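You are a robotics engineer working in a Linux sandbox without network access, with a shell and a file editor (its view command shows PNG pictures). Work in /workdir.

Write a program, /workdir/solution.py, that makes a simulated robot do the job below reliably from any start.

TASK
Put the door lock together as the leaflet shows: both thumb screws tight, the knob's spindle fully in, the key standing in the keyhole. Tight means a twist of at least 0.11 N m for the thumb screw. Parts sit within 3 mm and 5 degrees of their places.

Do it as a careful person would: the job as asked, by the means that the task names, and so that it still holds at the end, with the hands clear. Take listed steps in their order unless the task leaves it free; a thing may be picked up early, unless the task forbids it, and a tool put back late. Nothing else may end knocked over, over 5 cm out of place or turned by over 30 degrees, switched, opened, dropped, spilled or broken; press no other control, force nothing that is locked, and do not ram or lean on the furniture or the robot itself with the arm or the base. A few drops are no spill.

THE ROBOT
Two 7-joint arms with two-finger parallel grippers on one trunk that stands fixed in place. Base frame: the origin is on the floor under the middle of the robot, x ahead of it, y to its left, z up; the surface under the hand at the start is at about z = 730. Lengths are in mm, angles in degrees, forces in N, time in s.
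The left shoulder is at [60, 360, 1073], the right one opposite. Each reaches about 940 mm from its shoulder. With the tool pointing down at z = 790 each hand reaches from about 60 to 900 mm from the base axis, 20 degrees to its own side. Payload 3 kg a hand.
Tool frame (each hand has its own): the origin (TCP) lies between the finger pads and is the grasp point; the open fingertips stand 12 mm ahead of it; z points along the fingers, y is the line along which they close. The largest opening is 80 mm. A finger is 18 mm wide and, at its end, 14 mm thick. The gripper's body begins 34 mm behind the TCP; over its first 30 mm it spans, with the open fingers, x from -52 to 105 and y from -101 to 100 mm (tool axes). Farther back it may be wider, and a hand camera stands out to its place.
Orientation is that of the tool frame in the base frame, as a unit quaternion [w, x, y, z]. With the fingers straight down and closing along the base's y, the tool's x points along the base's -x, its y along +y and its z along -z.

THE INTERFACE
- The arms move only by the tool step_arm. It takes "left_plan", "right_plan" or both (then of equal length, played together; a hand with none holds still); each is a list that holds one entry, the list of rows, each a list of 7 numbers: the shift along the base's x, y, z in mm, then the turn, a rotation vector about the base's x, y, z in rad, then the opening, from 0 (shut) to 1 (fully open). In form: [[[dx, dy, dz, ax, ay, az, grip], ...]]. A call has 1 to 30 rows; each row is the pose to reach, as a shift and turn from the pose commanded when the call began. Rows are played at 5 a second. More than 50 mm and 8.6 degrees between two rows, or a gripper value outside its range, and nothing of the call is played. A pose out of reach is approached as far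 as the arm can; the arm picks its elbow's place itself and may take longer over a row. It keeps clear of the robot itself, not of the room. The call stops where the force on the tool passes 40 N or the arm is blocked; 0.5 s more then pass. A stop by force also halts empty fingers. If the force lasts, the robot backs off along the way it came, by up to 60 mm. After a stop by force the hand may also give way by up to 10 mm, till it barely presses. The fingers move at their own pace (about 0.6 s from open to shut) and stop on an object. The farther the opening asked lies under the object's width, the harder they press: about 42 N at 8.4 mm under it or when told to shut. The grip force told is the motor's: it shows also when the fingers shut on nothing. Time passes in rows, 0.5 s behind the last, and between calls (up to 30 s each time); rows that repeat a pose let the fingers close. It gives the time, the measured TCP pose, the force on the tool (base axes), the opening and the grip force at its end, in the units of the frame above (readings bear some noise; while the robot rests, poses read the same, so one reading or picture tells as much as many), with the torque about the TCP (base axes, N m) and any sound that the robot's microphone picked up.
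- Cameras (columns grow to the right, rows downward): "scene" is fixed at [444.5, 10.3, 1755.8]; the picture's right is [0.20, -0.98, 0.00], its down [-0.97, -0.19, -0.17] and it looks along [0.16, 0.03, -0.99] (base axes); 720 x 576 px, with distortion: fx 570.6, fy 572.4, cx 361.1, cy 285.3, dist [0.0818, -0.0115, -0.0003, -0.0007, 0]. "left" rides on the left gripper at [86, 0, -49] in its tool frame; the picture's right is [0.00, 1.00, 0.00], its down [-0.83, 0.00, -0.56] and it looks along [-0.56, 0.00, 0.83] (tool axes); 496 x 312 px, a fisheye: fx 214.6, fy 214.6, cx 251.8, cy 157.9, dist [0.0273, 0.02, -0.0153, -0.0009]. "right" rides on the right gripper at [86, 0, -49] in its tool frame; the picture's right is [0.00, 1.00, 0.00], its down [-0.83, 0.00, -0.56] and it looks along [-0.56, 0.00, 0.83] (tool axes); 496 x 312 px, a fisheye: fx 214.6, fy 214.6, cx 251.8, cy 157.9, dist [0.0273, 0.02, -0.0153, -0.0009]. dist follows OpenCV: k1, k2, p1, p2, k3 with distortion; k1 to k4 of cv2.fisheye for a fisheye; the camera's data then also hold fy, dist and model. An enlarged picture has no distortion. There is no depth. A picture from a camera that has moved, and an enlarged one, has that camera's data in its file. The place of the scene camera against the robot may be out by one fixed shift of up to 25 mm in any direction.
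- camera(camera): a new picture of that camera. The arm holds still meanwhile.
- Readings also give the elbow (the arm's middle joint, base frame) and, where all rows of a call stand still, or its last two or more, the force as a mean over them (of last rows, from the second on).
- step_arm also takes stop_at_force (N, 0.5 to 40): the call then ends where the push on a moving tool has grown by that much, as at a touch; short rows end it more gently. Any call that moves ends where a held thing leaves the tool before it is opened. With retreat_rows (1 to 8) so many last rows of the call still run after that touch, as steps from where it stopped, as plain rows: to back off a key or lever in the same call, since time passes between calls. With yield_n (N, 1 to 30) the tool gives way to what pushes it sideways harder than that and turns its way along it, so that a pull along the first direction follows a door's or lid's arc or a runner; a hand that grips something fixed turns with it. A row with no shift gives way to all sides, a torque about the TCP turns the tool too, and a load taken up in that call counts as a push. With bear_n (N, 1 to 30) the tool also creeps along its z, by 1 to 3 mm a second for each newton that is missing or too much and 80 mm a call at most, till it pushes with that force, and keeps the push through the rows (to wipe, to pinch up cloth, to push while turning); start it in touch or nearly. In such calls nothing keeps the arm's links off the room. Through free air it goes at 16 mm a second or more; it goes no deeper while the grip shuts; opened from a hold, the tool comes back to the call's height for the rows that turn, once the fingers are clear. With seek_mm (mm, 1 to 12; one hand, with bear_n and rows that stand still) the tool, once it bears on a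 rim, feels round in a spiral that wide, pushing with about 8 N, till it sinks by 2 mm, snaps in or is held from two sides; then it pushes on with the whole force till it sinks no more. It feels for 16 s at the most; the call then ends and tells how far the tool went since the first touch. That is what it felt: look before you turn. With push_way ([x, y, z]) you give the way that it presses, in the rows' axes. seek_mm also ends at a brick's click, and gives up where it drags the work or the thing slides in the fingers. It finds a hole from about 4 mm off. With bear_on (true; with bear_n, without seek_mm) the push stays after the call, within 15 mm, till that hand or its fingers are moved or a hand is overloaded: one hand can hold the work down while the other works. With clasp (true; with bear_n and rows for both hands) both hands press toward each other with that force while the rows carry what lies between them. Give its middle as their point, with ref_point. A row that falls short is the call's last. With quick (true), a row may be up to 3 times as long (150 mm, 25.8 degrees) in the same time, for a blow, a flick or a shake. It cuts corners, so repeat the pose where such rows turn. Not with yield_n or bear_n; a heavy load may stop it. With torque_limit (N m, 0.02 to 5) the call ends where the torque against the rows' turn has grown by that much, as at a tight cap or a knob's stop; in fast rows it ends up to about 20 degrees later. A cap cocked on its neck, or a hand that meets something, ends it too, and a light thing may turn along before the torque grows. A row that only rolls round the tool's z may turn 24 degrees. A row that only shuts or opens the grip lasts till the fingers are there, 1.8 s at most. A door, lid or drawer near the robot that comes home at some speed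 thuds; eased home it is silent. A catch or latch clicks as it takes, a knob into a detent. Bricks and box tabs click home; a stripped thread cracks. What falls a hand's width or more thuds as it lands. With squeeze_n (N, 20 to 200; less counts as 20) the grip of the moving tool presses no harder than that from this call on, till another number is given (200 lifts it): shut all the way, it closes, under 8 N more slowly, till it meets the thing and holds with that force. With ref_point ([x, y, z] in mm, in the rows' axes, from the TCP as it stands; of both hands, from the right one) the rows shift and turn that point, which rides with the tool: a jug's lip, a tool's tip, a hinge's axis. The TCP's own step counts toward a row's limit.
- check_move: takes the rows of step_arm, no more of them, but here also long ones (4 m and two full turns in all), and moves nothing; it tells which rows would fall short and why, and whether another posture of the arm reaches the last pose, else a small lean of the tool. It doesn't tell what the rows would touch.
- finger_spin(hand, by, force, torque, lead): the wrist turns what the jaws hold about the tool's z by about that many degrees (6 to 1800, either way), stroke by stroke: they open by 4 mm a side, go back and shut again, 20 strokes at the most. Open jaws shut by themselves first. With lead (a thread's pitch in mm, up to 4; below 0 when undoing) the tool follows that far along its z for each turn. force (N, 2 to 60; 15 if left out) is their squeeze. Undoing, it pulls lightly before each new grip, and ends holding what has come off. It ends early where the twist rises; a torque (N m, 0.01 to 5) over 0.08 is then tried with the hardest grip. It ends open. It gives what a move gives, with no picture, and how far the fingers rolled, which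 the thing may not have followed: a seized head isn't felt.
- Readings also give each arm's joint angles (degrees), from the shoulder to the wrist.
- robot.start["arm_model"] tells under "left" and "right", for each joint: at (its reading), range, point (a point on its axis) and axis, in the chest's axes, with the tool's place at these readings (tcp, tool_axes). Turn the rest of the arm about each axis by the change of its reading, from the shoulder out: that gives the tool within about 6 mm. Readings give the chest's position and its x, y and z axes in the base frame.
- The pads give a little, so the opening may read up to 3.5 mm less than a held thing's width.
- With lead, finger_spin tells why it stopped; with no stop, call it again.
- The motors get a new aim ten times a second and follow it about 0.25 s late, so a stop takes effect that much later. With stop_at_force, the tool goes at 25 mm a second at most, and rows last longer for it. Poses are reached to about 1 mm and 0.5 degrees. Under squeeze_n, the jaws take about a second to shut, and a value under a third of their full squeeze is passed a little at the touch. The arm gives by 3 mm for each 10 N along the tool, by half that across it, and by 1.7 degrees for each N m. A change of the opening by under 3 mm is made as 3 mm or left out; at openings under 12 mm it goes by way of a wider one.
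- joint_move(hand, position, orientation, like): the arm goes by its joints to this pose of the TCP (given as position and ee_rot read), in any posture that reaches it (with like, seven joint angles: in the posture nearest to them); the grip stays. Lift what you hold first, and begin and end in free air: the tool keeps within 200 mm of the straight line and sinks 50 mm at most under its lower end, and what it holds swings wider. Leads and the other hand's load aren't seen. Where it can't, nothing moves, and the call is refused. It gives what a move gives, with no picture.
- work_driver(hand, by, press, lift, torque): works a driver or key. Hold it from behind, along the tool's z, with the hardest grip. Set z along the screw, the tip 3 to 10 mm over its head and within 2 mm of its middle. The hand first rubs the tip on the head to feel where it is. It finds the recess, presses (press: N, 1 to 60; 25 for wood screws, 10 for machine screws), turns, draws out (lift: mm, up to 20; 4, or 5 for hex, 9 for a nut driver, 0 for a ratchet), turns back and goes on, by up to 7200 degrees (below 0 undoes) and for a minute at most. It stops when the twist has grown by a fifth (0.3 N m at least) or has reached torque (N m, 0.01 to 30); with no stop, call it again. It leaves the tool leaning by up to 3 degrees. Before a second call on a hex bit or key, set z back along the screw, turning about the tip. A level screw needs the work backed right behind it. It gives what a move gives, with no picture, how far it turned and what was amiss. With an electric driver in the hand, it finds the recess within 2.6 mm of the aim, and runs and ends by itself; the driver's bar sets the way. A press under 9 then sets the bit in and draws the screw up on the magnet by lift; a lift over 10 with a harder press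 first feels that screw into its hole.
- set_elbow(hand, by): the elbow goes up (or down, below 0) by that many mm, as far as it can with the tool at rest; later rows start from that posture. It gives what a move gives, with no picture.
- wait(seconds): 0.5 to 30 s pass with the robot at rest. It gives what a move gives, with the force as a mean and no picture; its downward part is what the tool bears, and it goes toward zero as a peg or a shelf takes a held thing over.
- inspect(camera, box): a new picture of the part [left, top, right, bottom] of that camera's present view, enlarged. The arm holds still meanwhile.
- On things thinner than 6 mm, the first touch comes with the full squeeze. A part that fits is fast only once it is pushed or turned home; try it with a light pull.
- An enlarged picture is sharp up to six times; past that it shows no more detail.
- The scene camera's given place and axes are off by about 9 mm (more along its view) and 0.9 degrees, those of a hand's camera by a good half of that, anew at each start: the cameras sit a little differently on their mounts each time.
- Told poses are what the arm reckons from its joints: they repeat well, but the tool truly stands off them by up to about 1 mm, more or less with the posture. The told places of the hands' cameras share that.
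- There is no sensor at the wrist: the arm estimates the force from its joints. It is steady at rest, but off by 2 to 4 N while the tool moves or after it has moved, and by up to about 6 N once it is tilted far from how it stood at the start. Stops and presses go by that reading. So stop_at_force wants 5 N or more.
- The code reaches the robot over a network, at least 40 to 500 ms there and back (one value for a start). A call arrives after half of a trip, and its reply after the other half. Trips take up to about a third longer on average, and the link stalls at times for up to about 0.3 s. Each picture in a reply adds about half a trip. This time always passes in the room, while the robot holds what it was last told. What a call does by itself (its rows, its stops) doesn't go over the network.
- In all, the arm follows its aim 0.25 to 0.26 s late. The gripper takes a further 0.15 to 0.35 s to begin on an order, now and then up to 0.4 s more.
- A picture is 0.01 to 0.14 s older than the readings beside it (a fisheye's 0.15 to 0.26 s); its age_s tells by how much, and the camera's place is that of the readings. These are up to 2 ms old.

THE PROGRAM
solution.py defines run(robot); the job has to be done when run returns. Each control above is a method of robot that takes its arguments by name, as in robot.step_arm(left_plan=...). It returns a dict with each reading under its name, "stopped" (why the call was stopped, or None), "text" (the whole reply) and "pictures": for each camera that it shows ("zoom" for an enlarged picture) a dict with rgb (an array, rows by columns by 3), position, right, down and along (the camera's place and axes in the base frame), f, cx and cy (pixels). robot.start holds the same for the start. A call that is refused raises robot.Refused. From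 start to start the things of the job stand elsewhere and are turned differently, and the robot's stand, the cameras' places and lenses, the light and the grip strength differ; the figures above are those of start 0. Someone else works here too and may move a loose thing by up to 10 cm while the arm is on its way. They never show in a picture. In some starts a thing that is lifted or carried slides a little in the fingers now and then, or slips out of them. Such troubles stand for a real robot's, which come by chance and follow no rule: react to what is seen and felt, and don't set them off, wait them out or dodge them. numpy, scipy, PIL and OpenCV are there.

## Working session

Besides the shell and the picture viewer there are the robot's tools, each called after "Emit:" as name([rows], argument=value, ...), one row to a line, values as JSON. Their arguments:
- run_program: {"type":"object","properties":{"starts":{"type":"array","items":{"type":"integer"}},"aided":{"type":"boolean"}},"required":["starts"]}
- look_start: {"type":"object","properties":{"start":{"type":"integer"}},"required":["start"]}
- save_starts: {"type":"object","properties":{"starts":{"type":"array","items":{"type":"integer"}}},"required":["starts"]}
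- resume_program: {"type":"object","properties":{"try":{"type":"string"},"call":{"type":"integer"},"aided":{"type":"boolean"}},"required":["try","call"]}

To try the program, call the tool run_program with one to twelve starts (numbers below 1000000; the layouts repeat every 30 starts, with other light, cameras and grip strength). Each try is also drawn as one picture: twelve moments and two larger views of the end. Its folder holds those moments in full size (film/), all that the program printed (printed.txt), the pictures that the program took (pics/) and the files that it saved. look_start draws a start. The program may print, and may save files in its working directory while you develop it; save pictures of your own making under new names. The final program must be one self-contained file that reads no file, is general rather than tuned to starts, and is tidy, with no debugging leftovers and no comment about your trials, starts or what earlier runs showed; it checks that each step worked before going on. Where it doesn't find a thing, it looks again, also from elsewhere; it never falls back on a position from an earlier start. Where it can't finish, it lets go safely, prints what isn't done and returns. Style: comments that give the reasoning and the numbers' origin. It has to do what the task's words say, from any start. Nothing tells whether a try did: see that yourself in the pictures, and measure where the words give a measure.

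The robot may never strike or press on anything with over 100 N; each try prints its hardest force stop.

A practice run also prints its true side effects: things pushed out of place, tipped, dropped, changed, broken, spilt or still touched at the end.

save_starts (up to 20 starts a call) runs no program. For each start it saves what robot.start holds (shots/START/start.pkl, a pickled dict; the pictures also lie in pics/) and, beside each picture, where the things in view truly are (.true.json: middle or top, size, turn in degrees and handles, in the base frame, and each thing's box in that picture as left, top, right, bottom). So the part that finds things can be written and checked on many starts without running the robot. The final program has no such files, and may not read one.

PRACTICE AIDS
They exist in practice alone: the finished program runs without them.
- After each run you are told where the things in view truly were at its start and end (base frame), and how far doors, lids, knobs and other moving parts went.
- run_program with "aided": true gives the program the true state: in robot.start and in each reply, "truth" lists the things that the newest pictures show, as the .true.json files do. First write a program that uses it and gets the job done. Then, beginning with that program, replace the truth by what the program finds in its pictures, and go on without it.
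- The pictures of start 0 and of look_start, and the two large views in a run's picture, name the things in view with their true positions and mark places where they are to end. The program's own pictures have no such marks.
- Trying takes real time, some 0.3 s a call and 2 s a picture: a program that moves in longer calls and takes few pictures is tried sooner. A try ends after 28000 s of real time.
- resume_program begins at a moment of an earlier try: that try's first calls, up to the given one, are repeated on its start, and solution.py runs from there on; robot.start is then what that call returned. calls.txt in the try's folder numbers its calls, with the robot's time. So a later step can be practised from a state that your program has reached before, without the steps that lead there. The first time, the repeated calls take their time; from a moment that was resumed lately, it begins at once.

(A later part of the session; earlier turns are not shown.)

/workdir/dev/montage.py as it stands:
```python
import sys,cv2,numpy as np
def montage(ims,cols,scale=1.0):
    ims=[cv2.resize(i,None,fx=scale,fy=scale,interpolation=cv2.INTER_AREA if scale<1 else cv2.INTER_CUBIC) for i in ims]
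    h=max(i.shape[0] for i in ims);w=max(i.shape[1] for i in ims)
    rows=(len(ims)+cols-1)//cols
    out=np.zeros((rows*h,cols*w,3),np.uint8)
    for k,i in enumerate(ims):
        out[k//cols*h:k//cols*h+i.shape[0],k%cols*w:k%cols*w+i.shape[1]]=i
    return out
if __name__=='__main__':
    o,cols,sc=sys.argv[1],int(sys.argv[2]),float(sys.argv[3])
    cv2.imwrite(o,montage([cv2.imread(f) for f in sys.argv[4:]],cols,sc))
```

```bash
cd /workdir && cat dev/replay.py dev/lib.py; ls runs | tail -12; for d in runs/030_*; do echo $d; grep -A12 "review" $d/log.txt | cut -c1-150 | head -14; done
```

```text
import re
exec(open('/workdir/dev/lib.py').read())
def log(*a): pass
def save_state(*a): pass
def replay(d,n):
    """Job with the run's mountings, and the first survey's views"""
    S=Job(FakeRobot(n%30)); txt=open(d+'/log.txt').read()
    for a in S.arms:
        a.mounting=nudge([float(x) for x in re.search(rf'calibrated {a.name} \[([^\]]*)\]',txt).group(1).split()])
    P=pics(d,"0[0-4]?_zoom.json"); V=[View(p,S.arms[i//11]) for i,p in enumerate(P[:22]) if i%11>=3]
    for a in S.arms: a.wood=np.median(np.vstack([colour(v.tone[::8,::8]).reshape(-1,3) for v in V if v.arm is a]),0)
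    return S,V,P
def mosaic(S,V,h=4,area=(480,1000,-680,680)):
    ch=Chart(V,S.bench.table,area); W,H=ch.size*2; tot=np.zeros((H,W,3),np.float32); cnt=np.zeros((H,W),np.float32)
    for v in V:
        r=ch.rectified(v,h)
        if r:
            (i,j),tone,mask=r; tot[2*j:2*j+mask.shape[0],2*i:2*i+mask.shape[1]]+=(np.exp(tone)-25)*mask[...,None]; cnt[2*j:2*j+mask.shape[0],2*i:2*i+mask.shape[1]]+=mask
    return np.uint8(np.clip(tot/np.maximum(cnt,0.5)[...,None],0,255))[:,:,::-1].copy(),ch
def pic_of(d,c):
    ins=[int(l.split()[0]) for l in open(d+'/calls.txt') if l.rstrip().endswith('inspect')]
    F=sorted(glob.glob(d+'/pics/*_zoom.json'),key=lambda f:int(os.path.basename(f).split('_')[0]))
    return pics(d,os.path.basename(F[ins.index(c)])) if c in ins and len(F)==len(ins) else []
import sys,pickle,glob,json,time,types
sys.path.insert(0,'/workdir/dev')
import os
for f in ('p1_geom','p2_view','p3_models','p4_arm','p5_plan','p6_find','p7_hands','p8_job'):
    if os.path.exists(f'/workdir/dev/{f}.py'): exec(compile(open(f'/workdir/dev/{f}.py').read(),f,'exec'))
from montage import montage
np.set_printoptions(precision=2,suppress=True,linewidth=200)
def pics(d,pat='*_zoom.json'):
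    out=[]
    for f in sorted(glob.glob(d+'/pics/'+pat)):
        p=json.load(open(f)); p['rgb']=cv2.imread(f[:-4]+'png')[:,:,::-1].copy(); p['file']=f; out.append(p)
    return out
def fakearm(n): return types.SimpleNamespace(name=n,mounting=np.eye(4))
def survey(n,wide=False):
    d=[d for k in ('009','011','012','013') for d in glob.glob(f'/workdir/runs/{k}_start{n}')][0]
    A=[fakearm('left'),fakearm('right')]
    V=[View(p,A[i//10]) for i,p in enumerate(pics(d)) if wide or p['f']>500]
    if os.path.exists(f'/workdir/dev/cal/{n}.pkl'):
        for a,x in zip(A,pickle.load(open(f'/workdir/dev/cal/{n}.pkl','rb'))): a.mounting=nudge(x)
    for a in A: a.wood=np.median(np.vstack([colour(v.tone[::8,::8]).reshape(-1,3) for v in V if v.arm is a]),0)
    return V
def truth(n):
    out={}
    for c in ('scene','left','right'):
        for x in json.load(open(f'/workdir/shots/{n}/pics/000_{c}.true.json'))['things']: out[(x['name'],tuple(x['centre']))]=x
    return list(out.values())
def draw(v,items,scale=2,label=None,crop=False,dots=True):
    im=cv2.resize(v.rgb[:,:,::-1],None,fx=scale,fy=scale,interpolation=cv2.INTER_CUBIC); U=[]
    for k,(shape,T) in enumerate(items):
        p,d=v.samples(shape,T,[x for j,x in enumerate(items) if j!=k],spacing=4)
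        uv=v.pixels(apply(inv(v.camera)@T,p)); U.append(uv)
        for p in uv if dots else []: cv2.circle(im,tuple(np.int32(((p+0.5)*scale-0.5)*16)),10,[(255,0,0),(0,0,255),(0,200,0),(255,0,255)][k%4],-1,cv2.LINE_AA,4)
    if crop and len(U[0]):
        lo=np.maximum(U[0].min(0)-15,0)*scale; hi=(U[0].max(0)+15)*scale; im=im[int(lo[1]):int(hi[1]),int(lo[0]):int(hi[0])].copy()
    if label is not None: cv2.putText(im,str(label),(5,20),0,0.6,(255,0,0),2)
    return im
def true_things(truth):
    names = {'lock case': 'case', 'lock lever': 'lever', 'square-holed follower': 'follower', 'latch spring': 'spring', 'lock cover': 'cover', 'door knob': 'knob', 'iron key': 'key','lock leaflet':'leaflet'}
    out = []
    for t in truth:
        n = names.get(t['name'], t['name'])
        if n not in KINDS: continue
        sh = KINDS[n].shape; z = t['foot_top_z'][0]
        T=pose(*t['centre'][:2], z, t['yaw']) @ pose(*-sh.middle[:2])
        if n=='leaflet': T=pose(*t['centre'][:2], z, t['yaw']+90) @ pose(*-sh.middle[:2])
        if t['tilt']>2:
            if n=='knob': T=pose(*t['centre'], t['yaw'],t['tilt']) @ pose(*-sh.middle)
            else: T=pose(*t['centre'], t['yaw']) @ pose(*-sh.middle)
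        out.append(Thing(n,T))
    return out
class FakeRobot:
    def __init__(s,n): s.start=pickle.load(open(f'/workdir/shots/{n}/start.pkl','rb'))
def plot(B,extra=(),scale=0.45):
    im=np.full((int(700*scale),int(1400*scale),3),255,np.uint8)
    px=lambda P:np.int32(np.c_[700-P[:,1],1150-P[:,0]]*scale)
    if B.outline is not None: cv2.polylines(im,[px(B.outline.reshape(-1,2))],True,(0,150,0))
    for t,c in [(t,(0,0,0)) for t in B.things]+[(t,(0,0,255)) for t in extra]:
        for q in px(t.points): 
            if 0<=q[1]<im.shape[0] and 0<=q[0]<im.shape[1]: im[q[1],q[0]]=c
    return im
029_start0
029_start14
029_start2
029_start22
030_start121
030_start123
030_start127
030_start129
030_start135
030_start144
030_start145
030_start147
runs/030_start121
[556s c568] review range(3, 7)
[567s c575]   fit 405 case  v4 n2976 s0.70 d [-0.06  0.05 -0.13  0.01 -0.01 -0.06] sd [0.07 0.08 0.16 0.17 0.2  0.07]
[567s c575]   fit 406 lever  v4 n830 s0.73 d [ 0.06  0.03  0.17  0.02 -0.02  0.08] sd [0.05 0.1  0.2  0.34 0.38 0.15]
[567s c575]   fit 407 lever  v4 n837 s0.72 d [0.04 0.1  0.41 0.13 0.09 0.12] sd [0.06 0.1  0.24 0.64 1.24 0.16]
[567s c575]   fit 408 latch bolt  v4 n1105 s0.72 d [ 0.39 -0.05 -0.2   0.    0.09 -0.01] sd [0.08 0.13 0.2  0.24 0.34 0.11]
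[567s c575]   fit 409 latch bolt  v4 n868 s0.79 d [ 0.49 -0.24 -0.48  0.1   0.16  0.05] sd [0.09 0.14 0.23 0.28 0.67 0.12]
[567s c575]   fit 410 follower  v4 n310 s0.77 d [ 0.09  0.07 -0.05 -0.12  0.13  0.26] sd [0.1  0.07 0.25 0.32 0.32 0.47]
[567s c575]   fit 411 follower  v4 n243 s0.79 d [ 0.15  0.11 -0.12 -0.22  0.29  0.53] sd [0.18 0.11 0.33 0.99 0.99 0.69]
[567s c575]   fit 412 spring  v4 n694 s0.52 d [-0.14 -0.14 -0.07 -0.05 -0.06  0.11] sd [0.09 0.11 0.26 0.37 0.37 0.22]
[567s c575]   fit 413 spring  v4 n669 s0.54 d [-0.04 -0.6  -1.82  2.17 -0.57  0.01] sd [0.11 0.1  0.35 0.88 0.91 0.22]
[567s c575] ## checkpoint 7 call 575
[567s c575] == cover right cost 0.0 at [ 816. -305.  745.] tilt 7 grasp [-36.05  15.05  18.3 ] [  -0.    0.    0. -113.] 34.2 0 wind 15
[574s c576] unwind left 114
--
runs/030_start123
[430s c353] review range(3, 7)
[436s c354] unwind left 74
[438s c355] unwound 16
[450s c361]   fit 274 case  v3 n2382 s0.71 d [-0.61  0.92 -1.01 -0.02  0.05 -0.22] sd [0.07 0.09 0.19 0.21 0.22 0.07]
[450s c361]   fit 275 lever  v3 n564 s0.74 d [ 0.14  0.3   0.31 -0.03  0.04  0.15] sd [0.07 0.09 0.3  0.38 0.39 0.16]
[450s c361]   fit 276 lever  v3 n562 s0.79 d [ 0.14  0.29  1.   -0.12  0.64  0.18] sd [0.07 0.1  0.42 1.21 1.54 0.15]
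[450s c361]   fit 277 latch bolt  v3 n755 s0.69 d [ 0.    0.1   0.04  0.08 -0.06  0.03] sd [0.08 0.11 0.26 0.32 0.36 0.11]
[450s c361]   fit 278 latch bolt  v3 n641 s0.80 d [-0.01  0.04  0.01  0.4  -0.37  0.15] sd [0.09 0.12 0.33 0.67 1.05 0.12]
[450s c361]   fit 279 follower  v3 n292 s0.63 d [-0.14  0.35 -0.04 -0.05  0.08 -0.24] sd [0.12 0.1  0.29 0.36 0.36 0.55]
[450s c361]   fit 280 follower  v3 n244 s0.74 d [ 0.09  0.4  -0.41 -1.13 -0.75 -0.87] sd [0.19 0.18 0.42 1.4  1.09 0.9 ]
[450s c361]   fit 281 spring  v3 n501 s0.49 d [-0.23 -0.4   0.06 -0.02  0.    0.06] sd [0.1  0.12 0.33 0.38 0.38 0.27]
[450s c361]   fit 282 spring  v3 n531 s0.53 d [-0.45 -0.71 -1.48  0.68 -1.12  0.21] sd [0.11 0.1  0.49 1.1  1.1  0.3 ]
[450s c361] ## checkpoint 7 call 361
--
runs/030_start127
[657s c477] review range(3, 7)
[674s c483]   fit 480 case  v2 n1793 s0.79 d [-1.36 -0.98  0.42 -0.04  0.09  0.06] sd [0.08 0.12 0.21 0.2  0.21 0.09]
[674s c483]   fit 481 lever  v2 n394 s0.69 d [ 0.32  0.26  0.31  0.03 -0.02 -0.41] sd [0.1  0.13 0.27 0.37 0.39 0.24]
[674s c483]   fit 482 lever  v2 n389 s0.76 d [ 0.19  0.43  0.83 -0.41 -0.6  -0.74] sd [0.09 0.12 0.33 0.92 1.37 0.27]
[674s c483]   fit 483 latch bolt  v2 n681 s0.73 d [-0.09  0.01  0.13  0.02  0.05 -0.13] sd [0.07 0.15 0.25 0.28 0.37 0.1 ]
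[674s c483]   fit 484 latch bolt  v2 n684 s0.73 d [-0.11  0.18  0.32 -0.09 -0.   -0.09] sd [0.07 0.17 0.31 0.44 0.93 0.1 ]
[674s c483]   fit 485 follower  v2 n193 s0.68 d [ 0.21  0.    0.1   0.07 -0.02 -0.11] sd [0.11 0.13 0.29 0.37 0.36 0.52]
[674s c483]   fit 486 follower  v2 n185 s0.71 d [ 0.21  0.33  0.83  0.87 -1.01  0.67] sd [0.13 0.17 0.43 0.82 0.99 0.72]
[674s c483]   fit 487 spring  v2 n326 s0.49 d [-0.15  0.16  0.02  0.   -0.02 -0.28] sd [0.12 0.15 0.34 0.39 0.39 0.32]
[674s c483]   fit 488 spring  v2 n328 s0.53 d [-0.3   0.38  0.33 -0.05 -0.9  -0.49] sd [0.13 0.16 0.57 1.38 1.27 0.43]
[674s c483] ## checkpoint 7 call 483
[674s c483] == cover right cost 0.0 at [ 792. -240.  750.] tilt 11 grasp [-36.05  15.05  18.3 ] [  -0.    0.    0. -113.] 34.2 0 wind 15
[681s c484] unwind left 264
--
runs/030_start129
[443s c364] review range(3, 7)
[459s c374]   fit 293 case  v6 n3408 s0.64 d [-0.29 -0.64  1.09  0.06  0.09  0.13] sd [0.06 0.08 0.14 0.16 0.2  0.06]
[459s c374]   fit 294 lever  v6 n807 s0.75 d [ 0.21 -0.13 -0.06 -0.01 -0.09  0.31] sd [0.05 0.11 0.19 0.34 0.38 0.13]
[459s c374]   fit 295 lever  v6 n805 s0.75 d [ 0.23 -0.21 -0.06  0.04 -1.09  0.32] sd [0.05 0.12 0.22 0.67 1.01 0.15]
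[459s c374]   fit 296 latch bolt  v6 n1260 s0.61 d [ 0.08 -0.02 -0.3  -0.01 -0.11  0.12] sd [0.06 0.14 0.24 0.27 0.35 0.08]
[459s c374]   fit 297 latch bolt  v6 n1256 s0.65 d [ 0.04  0.22  0.39 -0.09 -2.03  0.03] sd [0.05 0.13 0.26 0.33 0.65 0.08]
[459s c374]   fit 298 follower  v6 n387 s0.64 d [ 0.23 -0.01  0.21  0.14  0.01 -0.14] sd [0.1  0.12 0.27 0.35 0.37 0.5 ]
[459s c374]   fit 299 follower  v6 n398 s0.68 d [ 0.35 -0.04  0.17  1.12 -0.18  0.16] sd [0.11 0.13 0.35 0.55 0.82 0.61]
[459s c374]   fit 300 spring  v6 n690 s0.65 d [-0.34  0.1   0.01 -0.    0.04  0.02] sd [0.06 0.09 0.27 0.37 0.37 0.18]
[459s c374]   fit 301 spring  v6 n652 s0.65 d [ 0.01  0.23 -0.4  -0.39  1.58  0.78] sd [0.09 0.1  0.36 0.94 0.9  0.22]
[459s c374] ## checkpoint 7 call 374
[459s c374] == cover right cost 0.0 at [ 814. -200.  749.] tilt 9 grasp [-36.05  15.05  18.3 ] [  -0.    0.    0. -113.] 34.2 0 wind 41
[466s c375] unwind left 83
--
runs/030_start135
[514s c373] review range(3, 7)
[529s c380]   fit 304 case  v3 n2329 s0.71 d [ 0.35  0.02 -0.07  0.01  0.06 -0.01] sd [0.07 0.08 0.21 0.22 0.23 0.07]
[529s c380]   fit 305 lever  v3 n579 s0.61 d [-0.04 -0.18 -0.   -0.01 -0.02 -0.33] sd [0.09 0.09 0.27 0.37 0.39 0.2 ]
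[529s c380]   fit 306 lever  v3 n542 s0.61 d [-0.23 -0.16  0.32  0.33 -0.55 -0.59] sd [0.1  0.1  0.36 1.11 1.56 0.23]
[529s c380]   fit 307 latch bolt  v3 n835 s0.69 d [ 0.02  0.19 -0.23  0.17 -0.08 -0.12] sd [0.08 0.11 0.25 0.3  0.35 0.09]
[529s c380]   fit 308 latch bolt  v3 n698 s0.80 d [ 0.03  0.13 -0.3   1.14 -1.5  -0.12] sd [0.08 0.12 0.29 0.56 0.84 0.08]
[529s c380]   fit 309 follower  v3 n306 s0.69 d [-0.11 -0.01 -0.31  0.09 -0.07  0.08] sd [0.09 0.1  0.25 0.34 0.35 0.46]
[529s c380]   fit 310 follower  v3 n280 s0.68 d [ 0.08 -0.25 -0.96  0.38 -0.2  -0.35] sd [0.11 0.14 0.33 0.97 0.84 0.75]
[529s c380]   fit 311 spring  v3 n483 s0.50 d [-0.52  0.16  0.06 -0.03  0.02  0.42] sd [0.1  0.11 0.32 0.39 0.38 0.27]
[529s c380]   fit 312 spring  v3 n478 s0.57 d [-0.74  0.33  1.25  0.23  0.56  0.9 ] sd [0.09 0.09 0.53 1.25 1.06 0.3 ]
[529s c380] ## checkpoint 7 call 380
[529s c380] == cover right cost 0.0 at [ 787. -196.  752.] tilt 1 grasp [-36.05  15.05  18.3 ] [  -0.    0.    0. -113.] 34.2 0 wind 42
[536s c381] unwind left 109
--
runs/030_start144
[450s c392] review range(3, 7)
[467s c398]   fit 284 case  v2 n1976 s0.72 d [-0.05 -0.02  1.34 -0.04 -0.15  0.  ] sd [0.1  0.11 0.22 0.21 0.21 0.09]
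[467s c398]   fit 285 lever  v2 n423 s0.73 d [-0.87 -0.27  0.35  0.01 -0.02 -0.2 ] sd [0.08 0.11 0.25 0.37 0.39 0.2 ]
[467s c398]   fit 286 lever  v2 n426 s0.77 d [-0.93 -0.26  0.76  0.29 -0.48 -0.18] sd [0.08 0.11 0.3  1.   1.31 0.21]
[467s c398]   fit 287 latch bolt  v2 n705 s0.69 d [ 0.1  -0.22  0.16  0.05  0.    0.04] sd [0.11 0.16 0.23 0.31 0.35 0.15]
[467s c398]   fit 288 latch bolt  v2 n640 s0.72 d [ 0.04 -0.2   0.28  0.27  0.34  0.  ] sd [0.12 0.18 0.29 0.61 0.81 0.18]
[467s c398]   fit 289 follower  v2 n197 s0.73 d [ 0.31  0.32  0.13 -0.01  0.11  0.25] sd [0.15 0.09 0.3  0.36 0.37 0.55]
[467s c398]   fit 290 follower  v2 n164 s0.80 d [0.37 0.39 0.11 0.07 0.28 1.04] sd [0.24 0.15 0.42 1.37 1.07 0.83]
[467s c398]   fit 291 spring  v2 n343 s0.45 d [-0.07 -0.46  0.07 -0.01 -0.02  0.05] sd [0.12 0.15 0.31 0.39 0.39 0.35]
[467s c398]   fit 292 spring  v2 n353 s0.50 d [-0.13 -0.68  0.38  0.17 -2.1  -0.42] sd [0.14 0.16 0.51 1.17 1.32 0.36]
[467s c398] ## checkpoint 7 call 398
[467s c398] == cover right cost 0.0 at [ 789. -191.  752.] tilt 0 grasp [-36.05  15.05  18.3 ] [  -0.    0.    0. -113.] 34.2 0 wind 43
[474s c399] unwind left 265
--
runs/030_start145
[405s c398] review range(3, 7)
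[417s c405]   fit 292 case  v4 n2878 s0.68 d [ 0.11  0.31 -0.05 -0.03  0.01 -0.01] sd [0.07 0.08 0.18 0.22 0.24 0.07]
[417s c405]   fit 293 lever  v4 n771 s0.71 d [-0.08  0.01  0.27 -0.04 -0.02  0.18] sd [0.06 0.08 0.34 0.39 0.39 0.15]
[417s c405]   fit 294 lever  v4 n724 s0.76 d [-0.15  0.12  1.08 -1.2  -0.02  0.23] sd [0.07 0.11 0.56 1.78 1.91 0.18]
[417s c405]   fit 295 latch bolt  v4 n1043 s0.50 d [-0.22  0.24  0.13  0.17 -0.02 -0.  ] sd [0.1  0.12 0.27 0.35 0.37 0.11]
[417s c405]   fit 296 latch bolt  v4 n979 s0.64 d [-0.22  0.07  0.25  3.05 -3.76 -0.06] sd [0.12 0.2  0.39 0.75 0.7  0.14]
[417s c405] find again latch bolt [659.55 120.86 740.23]
[435s c413]   fit 297 latch bolt  v3 n848 s0.58 d [-0.18 -0.08  0.57  0.72 -0.87 -0.06] sd [0.11 0.14 0.25 0.5  0.82 0.12]
[435s c413]   fit 298 latch bolt  v3 n817 s0.55 d [ 1.46 -1.53  0.06  6.82  0.16 -0.47] sd [0.13 0.2  0.25 0.55 0.84 0.12]
[435s c413]   fit 299 latch bolt  v3 n776 s0.46 d [-2.08  1.85  1.43 -2.43 -7.71 -0.11] sd [0.11 0.15 0.31 0.65 1.07 0.14]
[435s c413]   fit 300 latch bolt  v3 n874 s0.40 d [-1.28 -0.62 -1.74  6.52 -5.37 -1.59] sd [0.15 0.22 0.4  0.6  0.96 0.17]
[435s c413]   fit 301 latch bolt  v3 n856 s0.35 d [-1.44 -1.41 -4.12 -4.55 -2.96  4.58] sd [0.13 0.17 0.35 0.71 1.21 0.16]
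[435s c413]   fit 302 latch bolt  v3 n897 s0.24 d [ -0.58  -1.21   1.9   11.16 -14.48  -1.14] sd [0.18 0.24 0.4  0.87 1.4  0.23]
--
runs/030_start147
[590s c507] review range(3, 7)
[606s c514]   fit 318 case  v3 n2381 s0.73 d [-0.16 -0.06 -0.45  0.01  0.04 -0.04] sd [0.06 0.1  0.19 0.2  0.21 0.07]
[606s c514]   fit 319 lever  v3 n570 s0.68 d [ 0.11  0.29  0.3  -0.01 -0.04 -0.01] sd [0.07 0.09 0.25 0.37 0.39 0.18]
[606s c514]   fit 320 lever  v3 n603 s0.71 d [ 0.07  0.33  0.66 -0.21 -0.71 -0.02] sd [0.07 0.1  0.31 0.86 1.38 0.2 ]
[606s c514]   fit 321 latch bolt  v3 n907 s0.72 d [-0.19 -0.04 -0.01 -0.01 -0.   -0.22] sd [0.05 0.13 0.21 0.26 0.36 0.08]
[606s c514]   fit 322 latch bolt  v3 n912 s0.72 d [-0.2   0.07 -0.07 -0.19  0.14 -0.22] sd [0.06 0.13 0.25 0.34 0.86 0.09]
[606s c514]   fit 323 follower  v3 n274 s0.70 d [ 0.15 -0.05 -0.13  0.12  0.03 -0.04] sd [0.09 0.11 0.26 0.34 0.36 0.51]
[606s c514]   fit 324 follower  v3 n266 s0.71 d [ 0.11 -0.03 -0.2   0.91  0.52  0.31] sd [0.12 0.13 0.35 0.67 0.84 0.67]
[606s c514]   fit 325 spring  v3 n511 s0.53 d [-0.29  0.44 -0.08  0.01  0.03 -0.57] sd [0.08 0.11 0.3  0.38 0.38 0.27]
[606s c514]   fit 326 spring  v3 n502 s0.55 d [-0.19  0.53 -0.02  0.51 -0.   -1.16] sd [0.1  0.11 0.44 1.2  1.07 0.34]
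[606s c514] ## checkpoint 7 call 514
[606s c514] == cover right cost 7.9 at [ 868. -436.  736.] tilt 0 grasp [-35.54  16.24  20.22] [-14.   6.   0.  67.] 34.2 0.5 wind 50
[614s c515] unwind left 73
--
```

```bash
cd /workdir && cat dev/p2_view.py
```

```text
# ----------------------------------------------------------------------------
# Seeing. The parts are shiny and mirror the table, so their colour says
# little; they are found and measured by laying their edges on the pictures'.
# ----------------------------------------------------------------------------

# The hand camera in the tool frame, from the robot's data sheet.
MOUNT = np.eye(4)
MOUNT[:3, :3] = Rotation.from_matrix([[0, -0.8268, -0.5625], [1, 0, 0], [0, -0.5625, 0.8268]]).as_matrix()
MOUNT[:3, 3] = 86, 0, -48.7
BINS = 8  # edge directions that are told apart when searching


def edge_maps(tone, level):
    """Per edge direction, how much each pixel looks like such an edge (0 to 1); level is a half-sure slope."""
    gx, gy = (cv2.Sobel(tone, cv2.CV_32F, *order, scale=1 / 8) for order in ((1, 0), (0, 1)))
    add = np.ones((1, 3), np.float32)
    xx, yy, xy = (cv2.transform(product, add) for product in (gx * gx, gy * gy, gx * gy))
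    angles = np.arange(BINS) * 2 * np.pi / BINS
    scale = 1 / (xx + yy + level ** 2)
    c, s = (xx - yy) * scale, 2 * xy * scale
    return np.array([np.maximum(math.cos(a) * c + math.sin(a) * s, 0) for a in angles])


def tolerant(maps, radius):
    """Edge maps that forgive a miss by radius pixels, but still like a hit best."""
    disc = cv2.getStructuringElement(cv2.MORPH_ELLIPSE, (2 * radius + 1,) * 2)
    return np.array([cv2.blur(cv2.dilate(m, disc), (radius | 1,) * 2) for m in maps])


def colour(tone):
    """Red over blue and red over green, which do not change with the brightness, and blue itself."""
    logs = np.log(np.maximum(np.exp(tone) - 17, 1))
    return np.dstack([logs[..., :1] - logs[..., :0:-1], logs[..., 2]])


def direction_bin(normal):
    return np.rint(np.arctan2(normal[..., 1], normal[..., 0]) * BINS / np.pi).astype(int) % BINS


class View:
    """An enlarged (pinhole) picture of a hand camera."""

    def __init__(self, picture, arm):
        self.rgb, self.f, self.arm = picture["rgb"], picture["f"], arm
        self.centre = np.array([picture["cx"], picture["cy"]], float)
        self.told = np.eye(4)
        axes = np.array([picture["right"], picture["down"], picture["along"]], float).T
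        self.told[:3, :3] = Rotation.from_matrix(axes).as_matrix()
        self.told[:3, 3] = picture["position"]
        self.tool = self.told @ inv(MOUNT)
        self.blockers = []  # (shape, pose) of the fingers and of what they held
        # Logarithms make an edge on black iron count like one on bright brass.
        self.tone = cv2.GaussianBlur(np.log(np.float32(self.rgb) + 25), (0, 0), 0.7)
        self.maps = {}

    @property
    def camera(self):
        return self.told @ self.arm.mounting

    def pixels(self, points):
        """Where points of the camera's frame show."""
        return self.f * points[..., :2] / np.maximum(points[..., 2:], 1.0) + self.centre

    def shows(self, uv, margin=4):
        return ((uv > margin) & (uv < np.array(self.rgb.shape[1::-1]) - 1 - margin)).all(-1)

    def lines(self, T, points, directions):
        """Camera coordinates, pixels and picture normals of edge points of a thing at T."""
        seen = inv(self.camera) @ T
        local = apply(seen, points)
        uv = self.pixels(local)
        run = self.pixels(local + 0.1 * directions @ seen[:3, :3].T) - uv
        run /= np.linalg.norm(run, axis=1, keepdims=True) + 1e-9
        return local, uv, np.c_[-run[:, 1], run[:, 0]]

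    def samples(self, shape, T, others=(), spacing=4.0):
        """Points and directions, some pixels apart, on those edges of shape at T that show here."""
        camera = self.camera
        middle = apply(inv(camera) @ T, shape.middle)
        step = spacing * max(middle[2], 40.0) / self.f
        points, directions = shape.at(*shape.outline((inv(T) @ camera)[:3, 3], step))
        world = apply(T, points)
        local = apply(inv(camera), world)
        keep = np.flatnonzero(self.shows(self.pixels(local)) & (local[:, 2] > 10))
        for other, where in [(shape, T), *others, *self.blockers]:
            if other is not shape or where is T:
                back = inv(where)
                keep = keep[~other.hides(apply(back, camera[:3, 3]), apply(back, world[keep]))]
        return points[keep], directions[keep]

    def nearest_edges(self, uv, normal, reach):
        """The picture's edge next to each sample: its offset in pixels, and how sure it is."""
        offsets = np.arange(-reach - 2, reach + 3, dtype=np.float32)
        run = np.c_[normal[:, 1], -normal[:, 0]]
        profile = 0
        for side in (-1.5, 0, 1.5):
            grid = np.float32((uv + side * run)[:, None] + offsets[None, :, None] * normal[:, None])
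            profile = profile + cv2.remap(self.tone, grid, None, cv2.INTER_LINEAR,
                                          borderMode=cv2.BORDER_REPLICATE) / 3
        slope = np.linalg.norm(profile[:, 2:] - profile[:, :-2], axis=2) / 2
        left, mid, right = slope[:, :-2], slope[:, 1:-1], slope[:, 2:]
        offsets = offsets[2:-2] + 0.5 * (left - right) / np.minimum(left - 2 * mid + right, -1e-6)
        # Grain and wood figure stay under about 0.03 per pixel; real edges saturate the weight.
        sure = np.where((mid >= left) & (mid > right), mid ** 2 / (mid ** 2 + 0.04 ** 2), 0)
        best = np.argmax(sure * np.sqrt(mid) / (1 + (offsets / (0.5 * reach)) ** 2), axis=1)
        rows = np.arange(len(uv))
        return np.clip(offsets[rows, best], -reach, reach), sure[rows, best]

    def response(self, radius):
        """Tolerant edge maps at half size; radius is in pixels of the full picture."""
        radius = min((1, 2, 3, 5, 8), key=lambda step: abs(step - radius / 2))
        if not self.maps:
            self.maps[0] = np.uint8(255 * edge_maps(self.tone, 0.06)).reshape(BINS, 248, 2, 248, 2).max((2, 4))
        if radius not in self.maps:
            self.maps[radius] = tolerant(self.maps[0], radius)
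        return self.maps[radius]

    def unexplained(self, others, middle, scale, half):
        """Tolerant maps of the edges that the others do not account for: half cells of scale pixels around middle."""
        maps = np.uint8(100 * edge_maps(self.tone, 0.06))
        for shape, T in [*others, *self.blockers]:
            _, uv, normal = self.lines(T, *self.samples(shape, T, others, 2.0))
            for (u, v), k in zip(np.rint(uv).astype(int), direction_bin(normal)):
                maps[np.arange(k - 2, k + 3) % BINS, v - 3:v + 4, u - 3:u + 4] = 0
        warp = np.c_[scale * np.eye(2), middle - scale * half]
        maps = np.array([cv2.warpAffine(m, warp, (2 * half + 1,) * 2, flags=cv2.INTER_LINEAR | cv2.WARP_INVERSE_MAP)
                         for m in tolerant(maps, round(scale))])
        return np.uint8(np.maximum(maps - 0.3 * np.roll(maps, BINS // 2, 0), 0))


class Fit:
    """A measured pose. support is the share of the expected edges that the pictures show."""

    def __init__(self, T, support, information, count):
        self.T, self.support, self.information, self.count = T, float(support), information, count
        # For comparing unlike poses: a quarter of any outline finds some edge by chance.
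        self.evidence = (self.support - 0.25) * math.sqrt(count)


def refine(shape, T, views, spread, frame, start=np.zeros(6), others=(), reaches=(1.6, 1.0, 0.6, 0.45)):
    """Least squares on the edges. The pose is T moved by a twist in frame, whose standard
    deviations beforehand are spread; each round looks for edges within its reach (mm)."""
    local, v = inv(frame) @ T, np.array(start, float)
    prior = np.diag(1 / np.square(spread))
    samples = [view.samples(shape, frame @ nudge(v) @ local, others) for view in views]
    used = [(view, s) for view, s in zip(views, samples) if len(s[0]) >= 12]
    count = sum(len(s[0]) for _, s in used)
    information, support = np.zeros((6, 6)), 0.0
    for reach in reaches:
        T = frame @ nudge(v) @ local
        information, pull, support = np.zeros((6, 6)), np.zeros(6), 0.0
        for view, (points, directions) in used:
            seen, uv, normal = view.lines(T, points, directions)
            pixel = seen[:, 2] / view.f  # mm per pixel
            span = int(np.clip(round(reach / pixel.mean()), 2, 24))
            offset, sure = view.nearest_edges(uv, normal, span)
            across = np.c_[normal, -(normal * seen[:, :2]).sum(1) / seen[:, 2]]
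            across = across @ (inv(view.camera) @ frame)[:3, :3]
            J = np.c_[across, np.radians(np.cross(apply(inv(frame) @ T, points) - v[:3], across))]
            # However many samples a picture gives, the shapes are good to about 0.05 mm only.
            variance = (0.05 ** 2 + (0.1 * pixel.mean()) ** 2) * max(len(points), 100)
            weight = sure / (1 + (offset / max(0.7, 0.3 * span)) ** 2) ** 2 / variance
            information += J.T @ (J * weight[:, None])
            pull += J.T @ (weight * offset * pixel)
            support += (sure * np.exp(-(offset / np.maximum(0.4 / pixel, 1.0)) ** 2)).sum() / count
        v += np.linalg.solve(information + prior, pull - prior @ v)
    return Fit(frame @ nudge(v) @ local, support, information, count)


def likely_twists(shape, T, views, spread, frame, others, count):
    """The twists within two spreads that lay the edges best, by a random search that narrows down."""
    local = inv(frame) @ T
    tables = []
    for view in views:
        points, directions = view.samples(shape, T, others, 6.0)
        if len(points) >= 8:
            pick = np.unique(np.linspace(0, len(points) - 1, max(60, 240 // len(views))).astype(int))
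            seen, _, normal = view.lines(T, points[pick], directions[pick])
            tables.append((view, np.float32(apply(local, points[pick])), direction_bin(normal), seen[:, 2].mean()))
    if not tables:
        return [np.zeros(6)]
    rng = np.random.default_rng(1)
    twists = np.r_[np.zeros((1, 6)), rng.uniform(-2, 2, (1500, 6)) * spread]
    arm = np.r_[np.ones(3), np.full(3, np.radians(np.linalg.norm(apply(local, shape.points), axis=1).max()))]
    slack = max(0.3 * (spread * arm).max(), 0.6)
    for scatter in (0.35, 0.2, 0.1, 0):
        turns = Rotation.from_rotvec(twists[:, 3:], degrees=True).as_matrix()
        score = 0
        for view, points, bins, depth in tables:
            seen = inv(view.camera) @ frame
            moved = np.float32(seen[:3, :3] @ turns) @ points.T + np.float32(apply(seen, twists[:, :3]))[..., None]
            uv = moved[:, :2] * np.float32(view.f / 2) / np.maximum(moved[:, 2:], 1) + np.float32(view.centre / 2)[:, None]
            uv = np.clip(uv, 0, 247).astype(np.int32)
            score = score + view.response(slack * view.f / depth)[bins, uv[:, 1], uv[:, 0]].sum(1, dtype=float)
        twists = twists[np.argsort(-score * (1 - 0.004 * np.square(twists / spread).sum(1)))[:40]]
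        if scatter:
            twists = np.r_[twists, np.repeat(twists, 14, 0) + rng.normal(0, scatter, (560, 6)) * spread]
            slack = max(0.6 * slack, 0.5)
    chosen = []
    for v in twists:
        if all(np.abs((v - other) * arm).max() > 1.5 for other in chosen):
            chosen.append(v)
    return chosen[:count]


def measure(shape, T, views, spread, others=(), frame=None, tries=2):
    """The pose near T that the views support best. spread tells how far off T may be
    (mm along and degrees about the axes of frame: level, through the thing's middle, if left out)."""
    frame = pose(*apply(T, shape.middle)) if frame is None else frame
    spread = np.array(spread, float)
    starts = likely_twists(shape, T, views, spread, frame, others, tries)
    return max((refine(shape, T, views, spread, frame, v, others) for v in starts), key=lambda fit: fit.support)


def best_yaw(shape, T, views, others=()):
    """A round thing's edges fit at any yaw, so all of them are tried for the rest of it."""
    spread = np.array([0.3, 0.3, 0.3, 0.3, 0.3, 4])
    return max((refine(shape, T @ pose(yaw=yaw), views, spread, T, others=others) for yaw in range(0, 360, 10)),
               key=lambda fit: fit.support)


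def spindle_votes(T, view):
    """The yaw of the camera about the knob at T; and for each half degree from there up to 90, how well the picture
    shows the end edges of the square spindle. Their slopes tell its yaw; the long edges are too rounded for that."""
    x, y, _ = apply(inv(T), view.camera[:3, 3])
    facing, edge, scores = math.degrees(math.atan2(y, x)), np.linspace((3.9, -2.9, 0.2), (3.9, 2.9, 0.2), 30), []
    for yaw in np.arange(-90, 90, 0.5):
        seen, uv, normal = view.lines(T @ pose(yaw=facing + yaw), edge, np.tile([0, 1, 0], (30, 1)))
        offsets = np.arange(-1.4, 1.4, 0.03)[:, None, None] * view.f / seen[0, 2]
        profile = cv2.remap(view.tone, np.float32(uv + offsets * normal), None, cv2.INTER_CUBIC)
        # An edge that is seen nearly end on tells nothing.
        scores.append(np.linalg.norm(profile[4:] - profile[:-4], axis=2).mean(1).max() * np.clip((75 - abs(yaw)) / 15, 0, 1))
    return facing, np.log(np.add(scores[:180], scores[180:]) + 1e-6)


def any_poses(shape, views, near, floor, others, count):
    """Rough poses, all different, for a thing that lies anyhow over the floor, its middle within 24 mm of near."""
    cell = max(1.4, shape.radius / 20)
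    places = np.mgrid[-24:24:cell, -24:24:cell, 1:56:1.3 * cell].reshape(3, -1).T + [*near[:2], floor]
    centre = places.mean(0)
    # So many random turns that the next one moves the thing's rim by about two cells.
    turns = Rotation.random(200 * math.ceil((shape.radius / cell) ** 3 / 40 + 20), random_state=1)
    matrices = np.float32(turns.as_matrix())
    # What shows of the shape from 300 sides: 48 points with their edges' directions, and the length of it all.
    sides, patterns, lengths = matrices[:300, 2], [], []
    for eye in shape.middle + 200 * sides:
        points, directions = shape.at(*shape.outline(eye, cell / 2))
        shown = np.c_[points - shape.middle, directions][~shape.hides(eye, points)]
        patterns.append(shown[np.linspace(0, len(shown) - 1, 48).astype(int)].reshape(96, 3))
        lengths.append(len(shown))
    patterns, weights, tables = np.float32(patterns), np.sqrt(np.float32(lengths)), []
    for view in views:
        back = inv(view.camera)
        middle = apply(back, centre)
        scale = cell * view.f / middle[2]  # pixels to a cell
        shifts = np.rint((view.pixels(apply(back, places)) - view.pixels(middle)) / scale).astype(int)
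        span, rim = np.abs(shifts).max(), int(1.5 * shape.radius / cell)
        maps = view.unexplained(others, view.pixels(middle), scale, span + rim)
        tables.append((view, back, middle, scale, rim, sliding_window_view(maps, (2 * span + 1,) * 2, (1, 2)), shifts + span))
    best, where = [], []
    for chunk in matrices.reshape(-1, 200, 3, 3):
        score = 0
        for view, back, middle, scale, rim, windows, shifts in tables:
            side = (((view.camera[:3, 3] - centre) @ chunk) @ sides.T).argmax(1)
            seen = patterns[side] @ (back[:3, :3] @ chunk).transpose(0, 2, 1)
            uv = view.pixels(middle + seen[:, ::2])
            bins = direction_bin((view.pixels(middle + seen[:, ::2] + 0.1 * seen[:, 1::2]) - uv) @ [[0, 1], [-1, 0]])
            u, v = np.clip(np.rint((uv - view.pixels(middle)) / scale) + rim, 0, 2 * rim).astype(int).transpose(2, 0, 1)
            # Bare wood scores about 20 of 100 a point, and a long outline that fits says more than a short one.
            hits = (windows[bins, v, u].sum(1, np.int16) - 20 * 48) * weights[side, None, None]
            score = score + hits.transpose(1, 2, 0).copy()[shifts[:, 1], shifts[:, 0]]
        best += list(score.max(0))
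        where += list(places[score.argmax(0)])
    best, where, found = np.array(best), np.array(where), []
    for _ in range(count):
        k = best.argmax()
        alike = (matrices[:, :, 2] @ matrices[k, :, 2] > 0.96) & (np.linalg.norm(where - where[k], axis=1) < 8)
        best[alike] = -np.inf
        found.append(nudge(np.r_[where[k], turns[k].as_rotvec(degrees=True)]) @ pose(*-shape.middle))
    return found


class Chart:
    """Views from above, laid over each other at any height, to search an area for a shape."""

    CELL = 2  # mm

    def __init__(self, views, table, area):
        self.views, self.table, self.levels = views, table, {}
        self.origin = np.array([area[0], area[2]], float)
        self.size = np.array([area[1] - area[0], area[3] - area[2]], int) // self.CELL
        self.allowed = np.ones(self.size[::-1], bool)

    def rectified(self, view, height):
        """(first cell, tone at 1 mm a pixel, mask) of the level plane at that height."""
        camera = view.camera
        corners = (np.array([[0, 0], [495, 0], [0, 495], [495, 495]]) - view.centre) / view.f
        rays = np.c_[corners, np.ones(4)] @ camera[:3, :3].T
        ground = camera[:2, 3] + rays[:, :2] * (camera[2, 3] - self.table - height) / np.maximum(-rays[:, 2:], 0.1)
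        first, last = (np.clip((ends - self.origin) // self.CELL, 0, self.size).astype(int)
                       for ends in (ground.min(0), ground.max(0)))
        if (last - first).min() < 4:
            return None
        seen = inv(camera) @ pose(*(self.origin + first * self.CELL), self.table + height)
        H = np.array([[view.f, 0, view.centre[0]], [0, view.f, view.centre[1]], [0, 0, 1]]) @ seen[:3, [0, 1, 3]]
        size, flags = tuple((last - first) * self.CELL), cv2.INTER_LINEAR | cv2.WARP_INVERSE_MAP
        mask = np.pad(np.ones((488, 488), np.float32), 4)
        for shape, where in view.blockers:
            outline = view.pixels(apply(inv(camera) @ where, shape.points))
            cv2.fillConvexPoly(mask, cv2.convexHull(np.int32(np.clip(outline, -5000, 5000))), 0)
        mask = cv2.warpPerspective(cv2.erode(mask, np.ones((5, 5))), H, size, flags=flags)
        return first, cv2.warpPerspective(view.tone, H, size, flags=flags, borderMode=cv2.BORDER_REPLICATE), mask

    def level(self, height, slack=1):
        """Maps of that height, averaged over the views so that only what lies there agrees:
        edges by direction, then how much each cell looks like brass, grey, wood and paper."""
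        if (height, slack) not in self.levels:
            total = np.zeros((BINS + 4, *self.size[::-1]), np.float32)
            seen = np.zeros(self.size[::-1], np.float32)
            for view in self.views:
                found = self.rectified(view, height)
                if found:
                    (i, j), tone, mask = found
                    # With more or less sheen, wood changes a third as much in red over green as in red over blue.
                    # Brass is yellower than that, the floor redder. Paper is grey, and no darker in blue than wood.
                    warm, red, blue = np.moveaxis(colour(tone) - view.arm.wood, -1, 0)
                    grey, yellow = np.clip(-warm / 0.2 - 0.7, 0, 1), warm / 3 - red
                    brass = np.clip(yellow / 0.05 - 0.7, 0, 1) * (1 - grey)
                    looks = np.array([brass, grey, (1 - brass - grey) * (yellow > -0.06), grey * (blue > -0.2)])
                    maps = np.r_[tolerant(edge_maps(tone, 0.1), slack), looks][:, ::self.CELL, ::self.CELL]
                    mask = mask[::self.CELL, ::self.CELL]
                    total[:, j:j + mask.shape[0], i:i + mask.shape[1]] += maps * mask
                    seen[j:j + mask.shape[0], i:i + mask.shape[1]] += mask
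            total /= np.maximum(seen, 0.5)
            # A place with edges of every direction speaks less for any one of them.
            total[:BINS] = np.maximum(total[:BINS] - 0.3 * np.roll(total[:BINS], BINS // 2, 0), 0)
            self.levels[height, slack] = np.int8(127 * total)
        return self.levels[height, slack]

    @staticmethod
    def template(shape, lying):
        """Points, and for each its edge's direction or its look, of shape as seen from above:
        on its edges, on its faces, and just outside it (where its look should end)."""
        def some(rows, count):
            rows = rows[rows[:, 2] < rows[:, 2].min() + 90]
            return rows[np.linspace(0, len(rows) - 1, count).astype(int)]

        eye = apply(inv(lying), [0.3, 0.2, 3000])
        points, directions = shape.at(*shape.outline(eye, 1.0))
        edges = np.c_[apply(lying, points), directions @ lying[:3, :3].T][~shape.hides(eye, points)]
        first, heights, looks = shape.relief(lying, 1.0)
        distance, nearest = distance_transform_edt(looks < 0, return_indices=True)
        y, x = np.indices(looks.shape)
        cells = np.stack([x + first[0], y + first[1], heights[tuple(nearest)], looks[tuple(nearest)]], -1)
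        order = np.random.default_rng(1).permutation
        faces = np.vstack([order(cells[looks == k])[:200] for k in np.unique(looks[looks >= 0])])
        return some(edges, 72), some(faces, 36), some(order(cells[(distance > 3.5) & (distance < 7)]), 36)

    def candidates(self, shape, rest, count, slack=1, turns=(0, 360)):
        """(score, pose) of the places where shape, lying as rest says, matches best."""
        lying = pose(*-apply(rest, shape.middle)[:2]) @ rest
        edges, faces, around = self.template(shape, lying)
        wooden = faces[0, 3] == 2  # wood on wood: there is no change of look around it
        points = np.r_[edges[:, :3], faces[:, :3], around[:0 if wooden else None, :3]]
        levels = [self.level(2 + 4 * int(z // 4), slack) for z in np.maximum(points[:, 2], 0)]
        looks = BINS + np.r_[faces[:, 3], around[:, 3]].astype(int)
        w, h = self.size
        best, yaws = np.zeros((h, w), np.int16), np.zeros((h, w), np.float32)
        step = math.degrees((1.5 + slack) / np.linalg.norm(points[:, :2], axis=1).max())
        for yaw in np.arange(*turns, min(step, 10)):
            cells = np.rint(apply(pose(yaw=yaw), points)[:, :2] / self.CELL).astype(int).tolist()
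            kinds = np.r_[direction_bin(apply(pose(yaw=yaw + 90), edges[:, 3:])), looks]
            total = np.zeros((h, w), np.int16)
            for n, (maps, k, (i, j)) in enumerate(zip(levels, kinds, cells)):
                shifted = maps[k, max(0, j):h + j, max(0, i):w + i]
                total[max(0, -j):h - j, max(0, -i):w - i] += shifted if n < len(edges) + len(faces) else -shifted
            yaws[total > best] = yaw
            np.maximum(best, total, out=best)
        best *= self.allowed
        found = []
        for _ in range(count):
            j, i = np.unravel_index(best.argmax(), best.shape)
            x, y = self.origin + self.CELL * np.array([i, j])
            found.append((best[j, i] / 127 / (len(edges) + len(faces)), pose(x, y, self.table, yaws[j, i]) @ lying))
            cv2.circle(best, (int(i), int(j)), 4 + int(shape.radius / 12), 0, -1)
        return found
```

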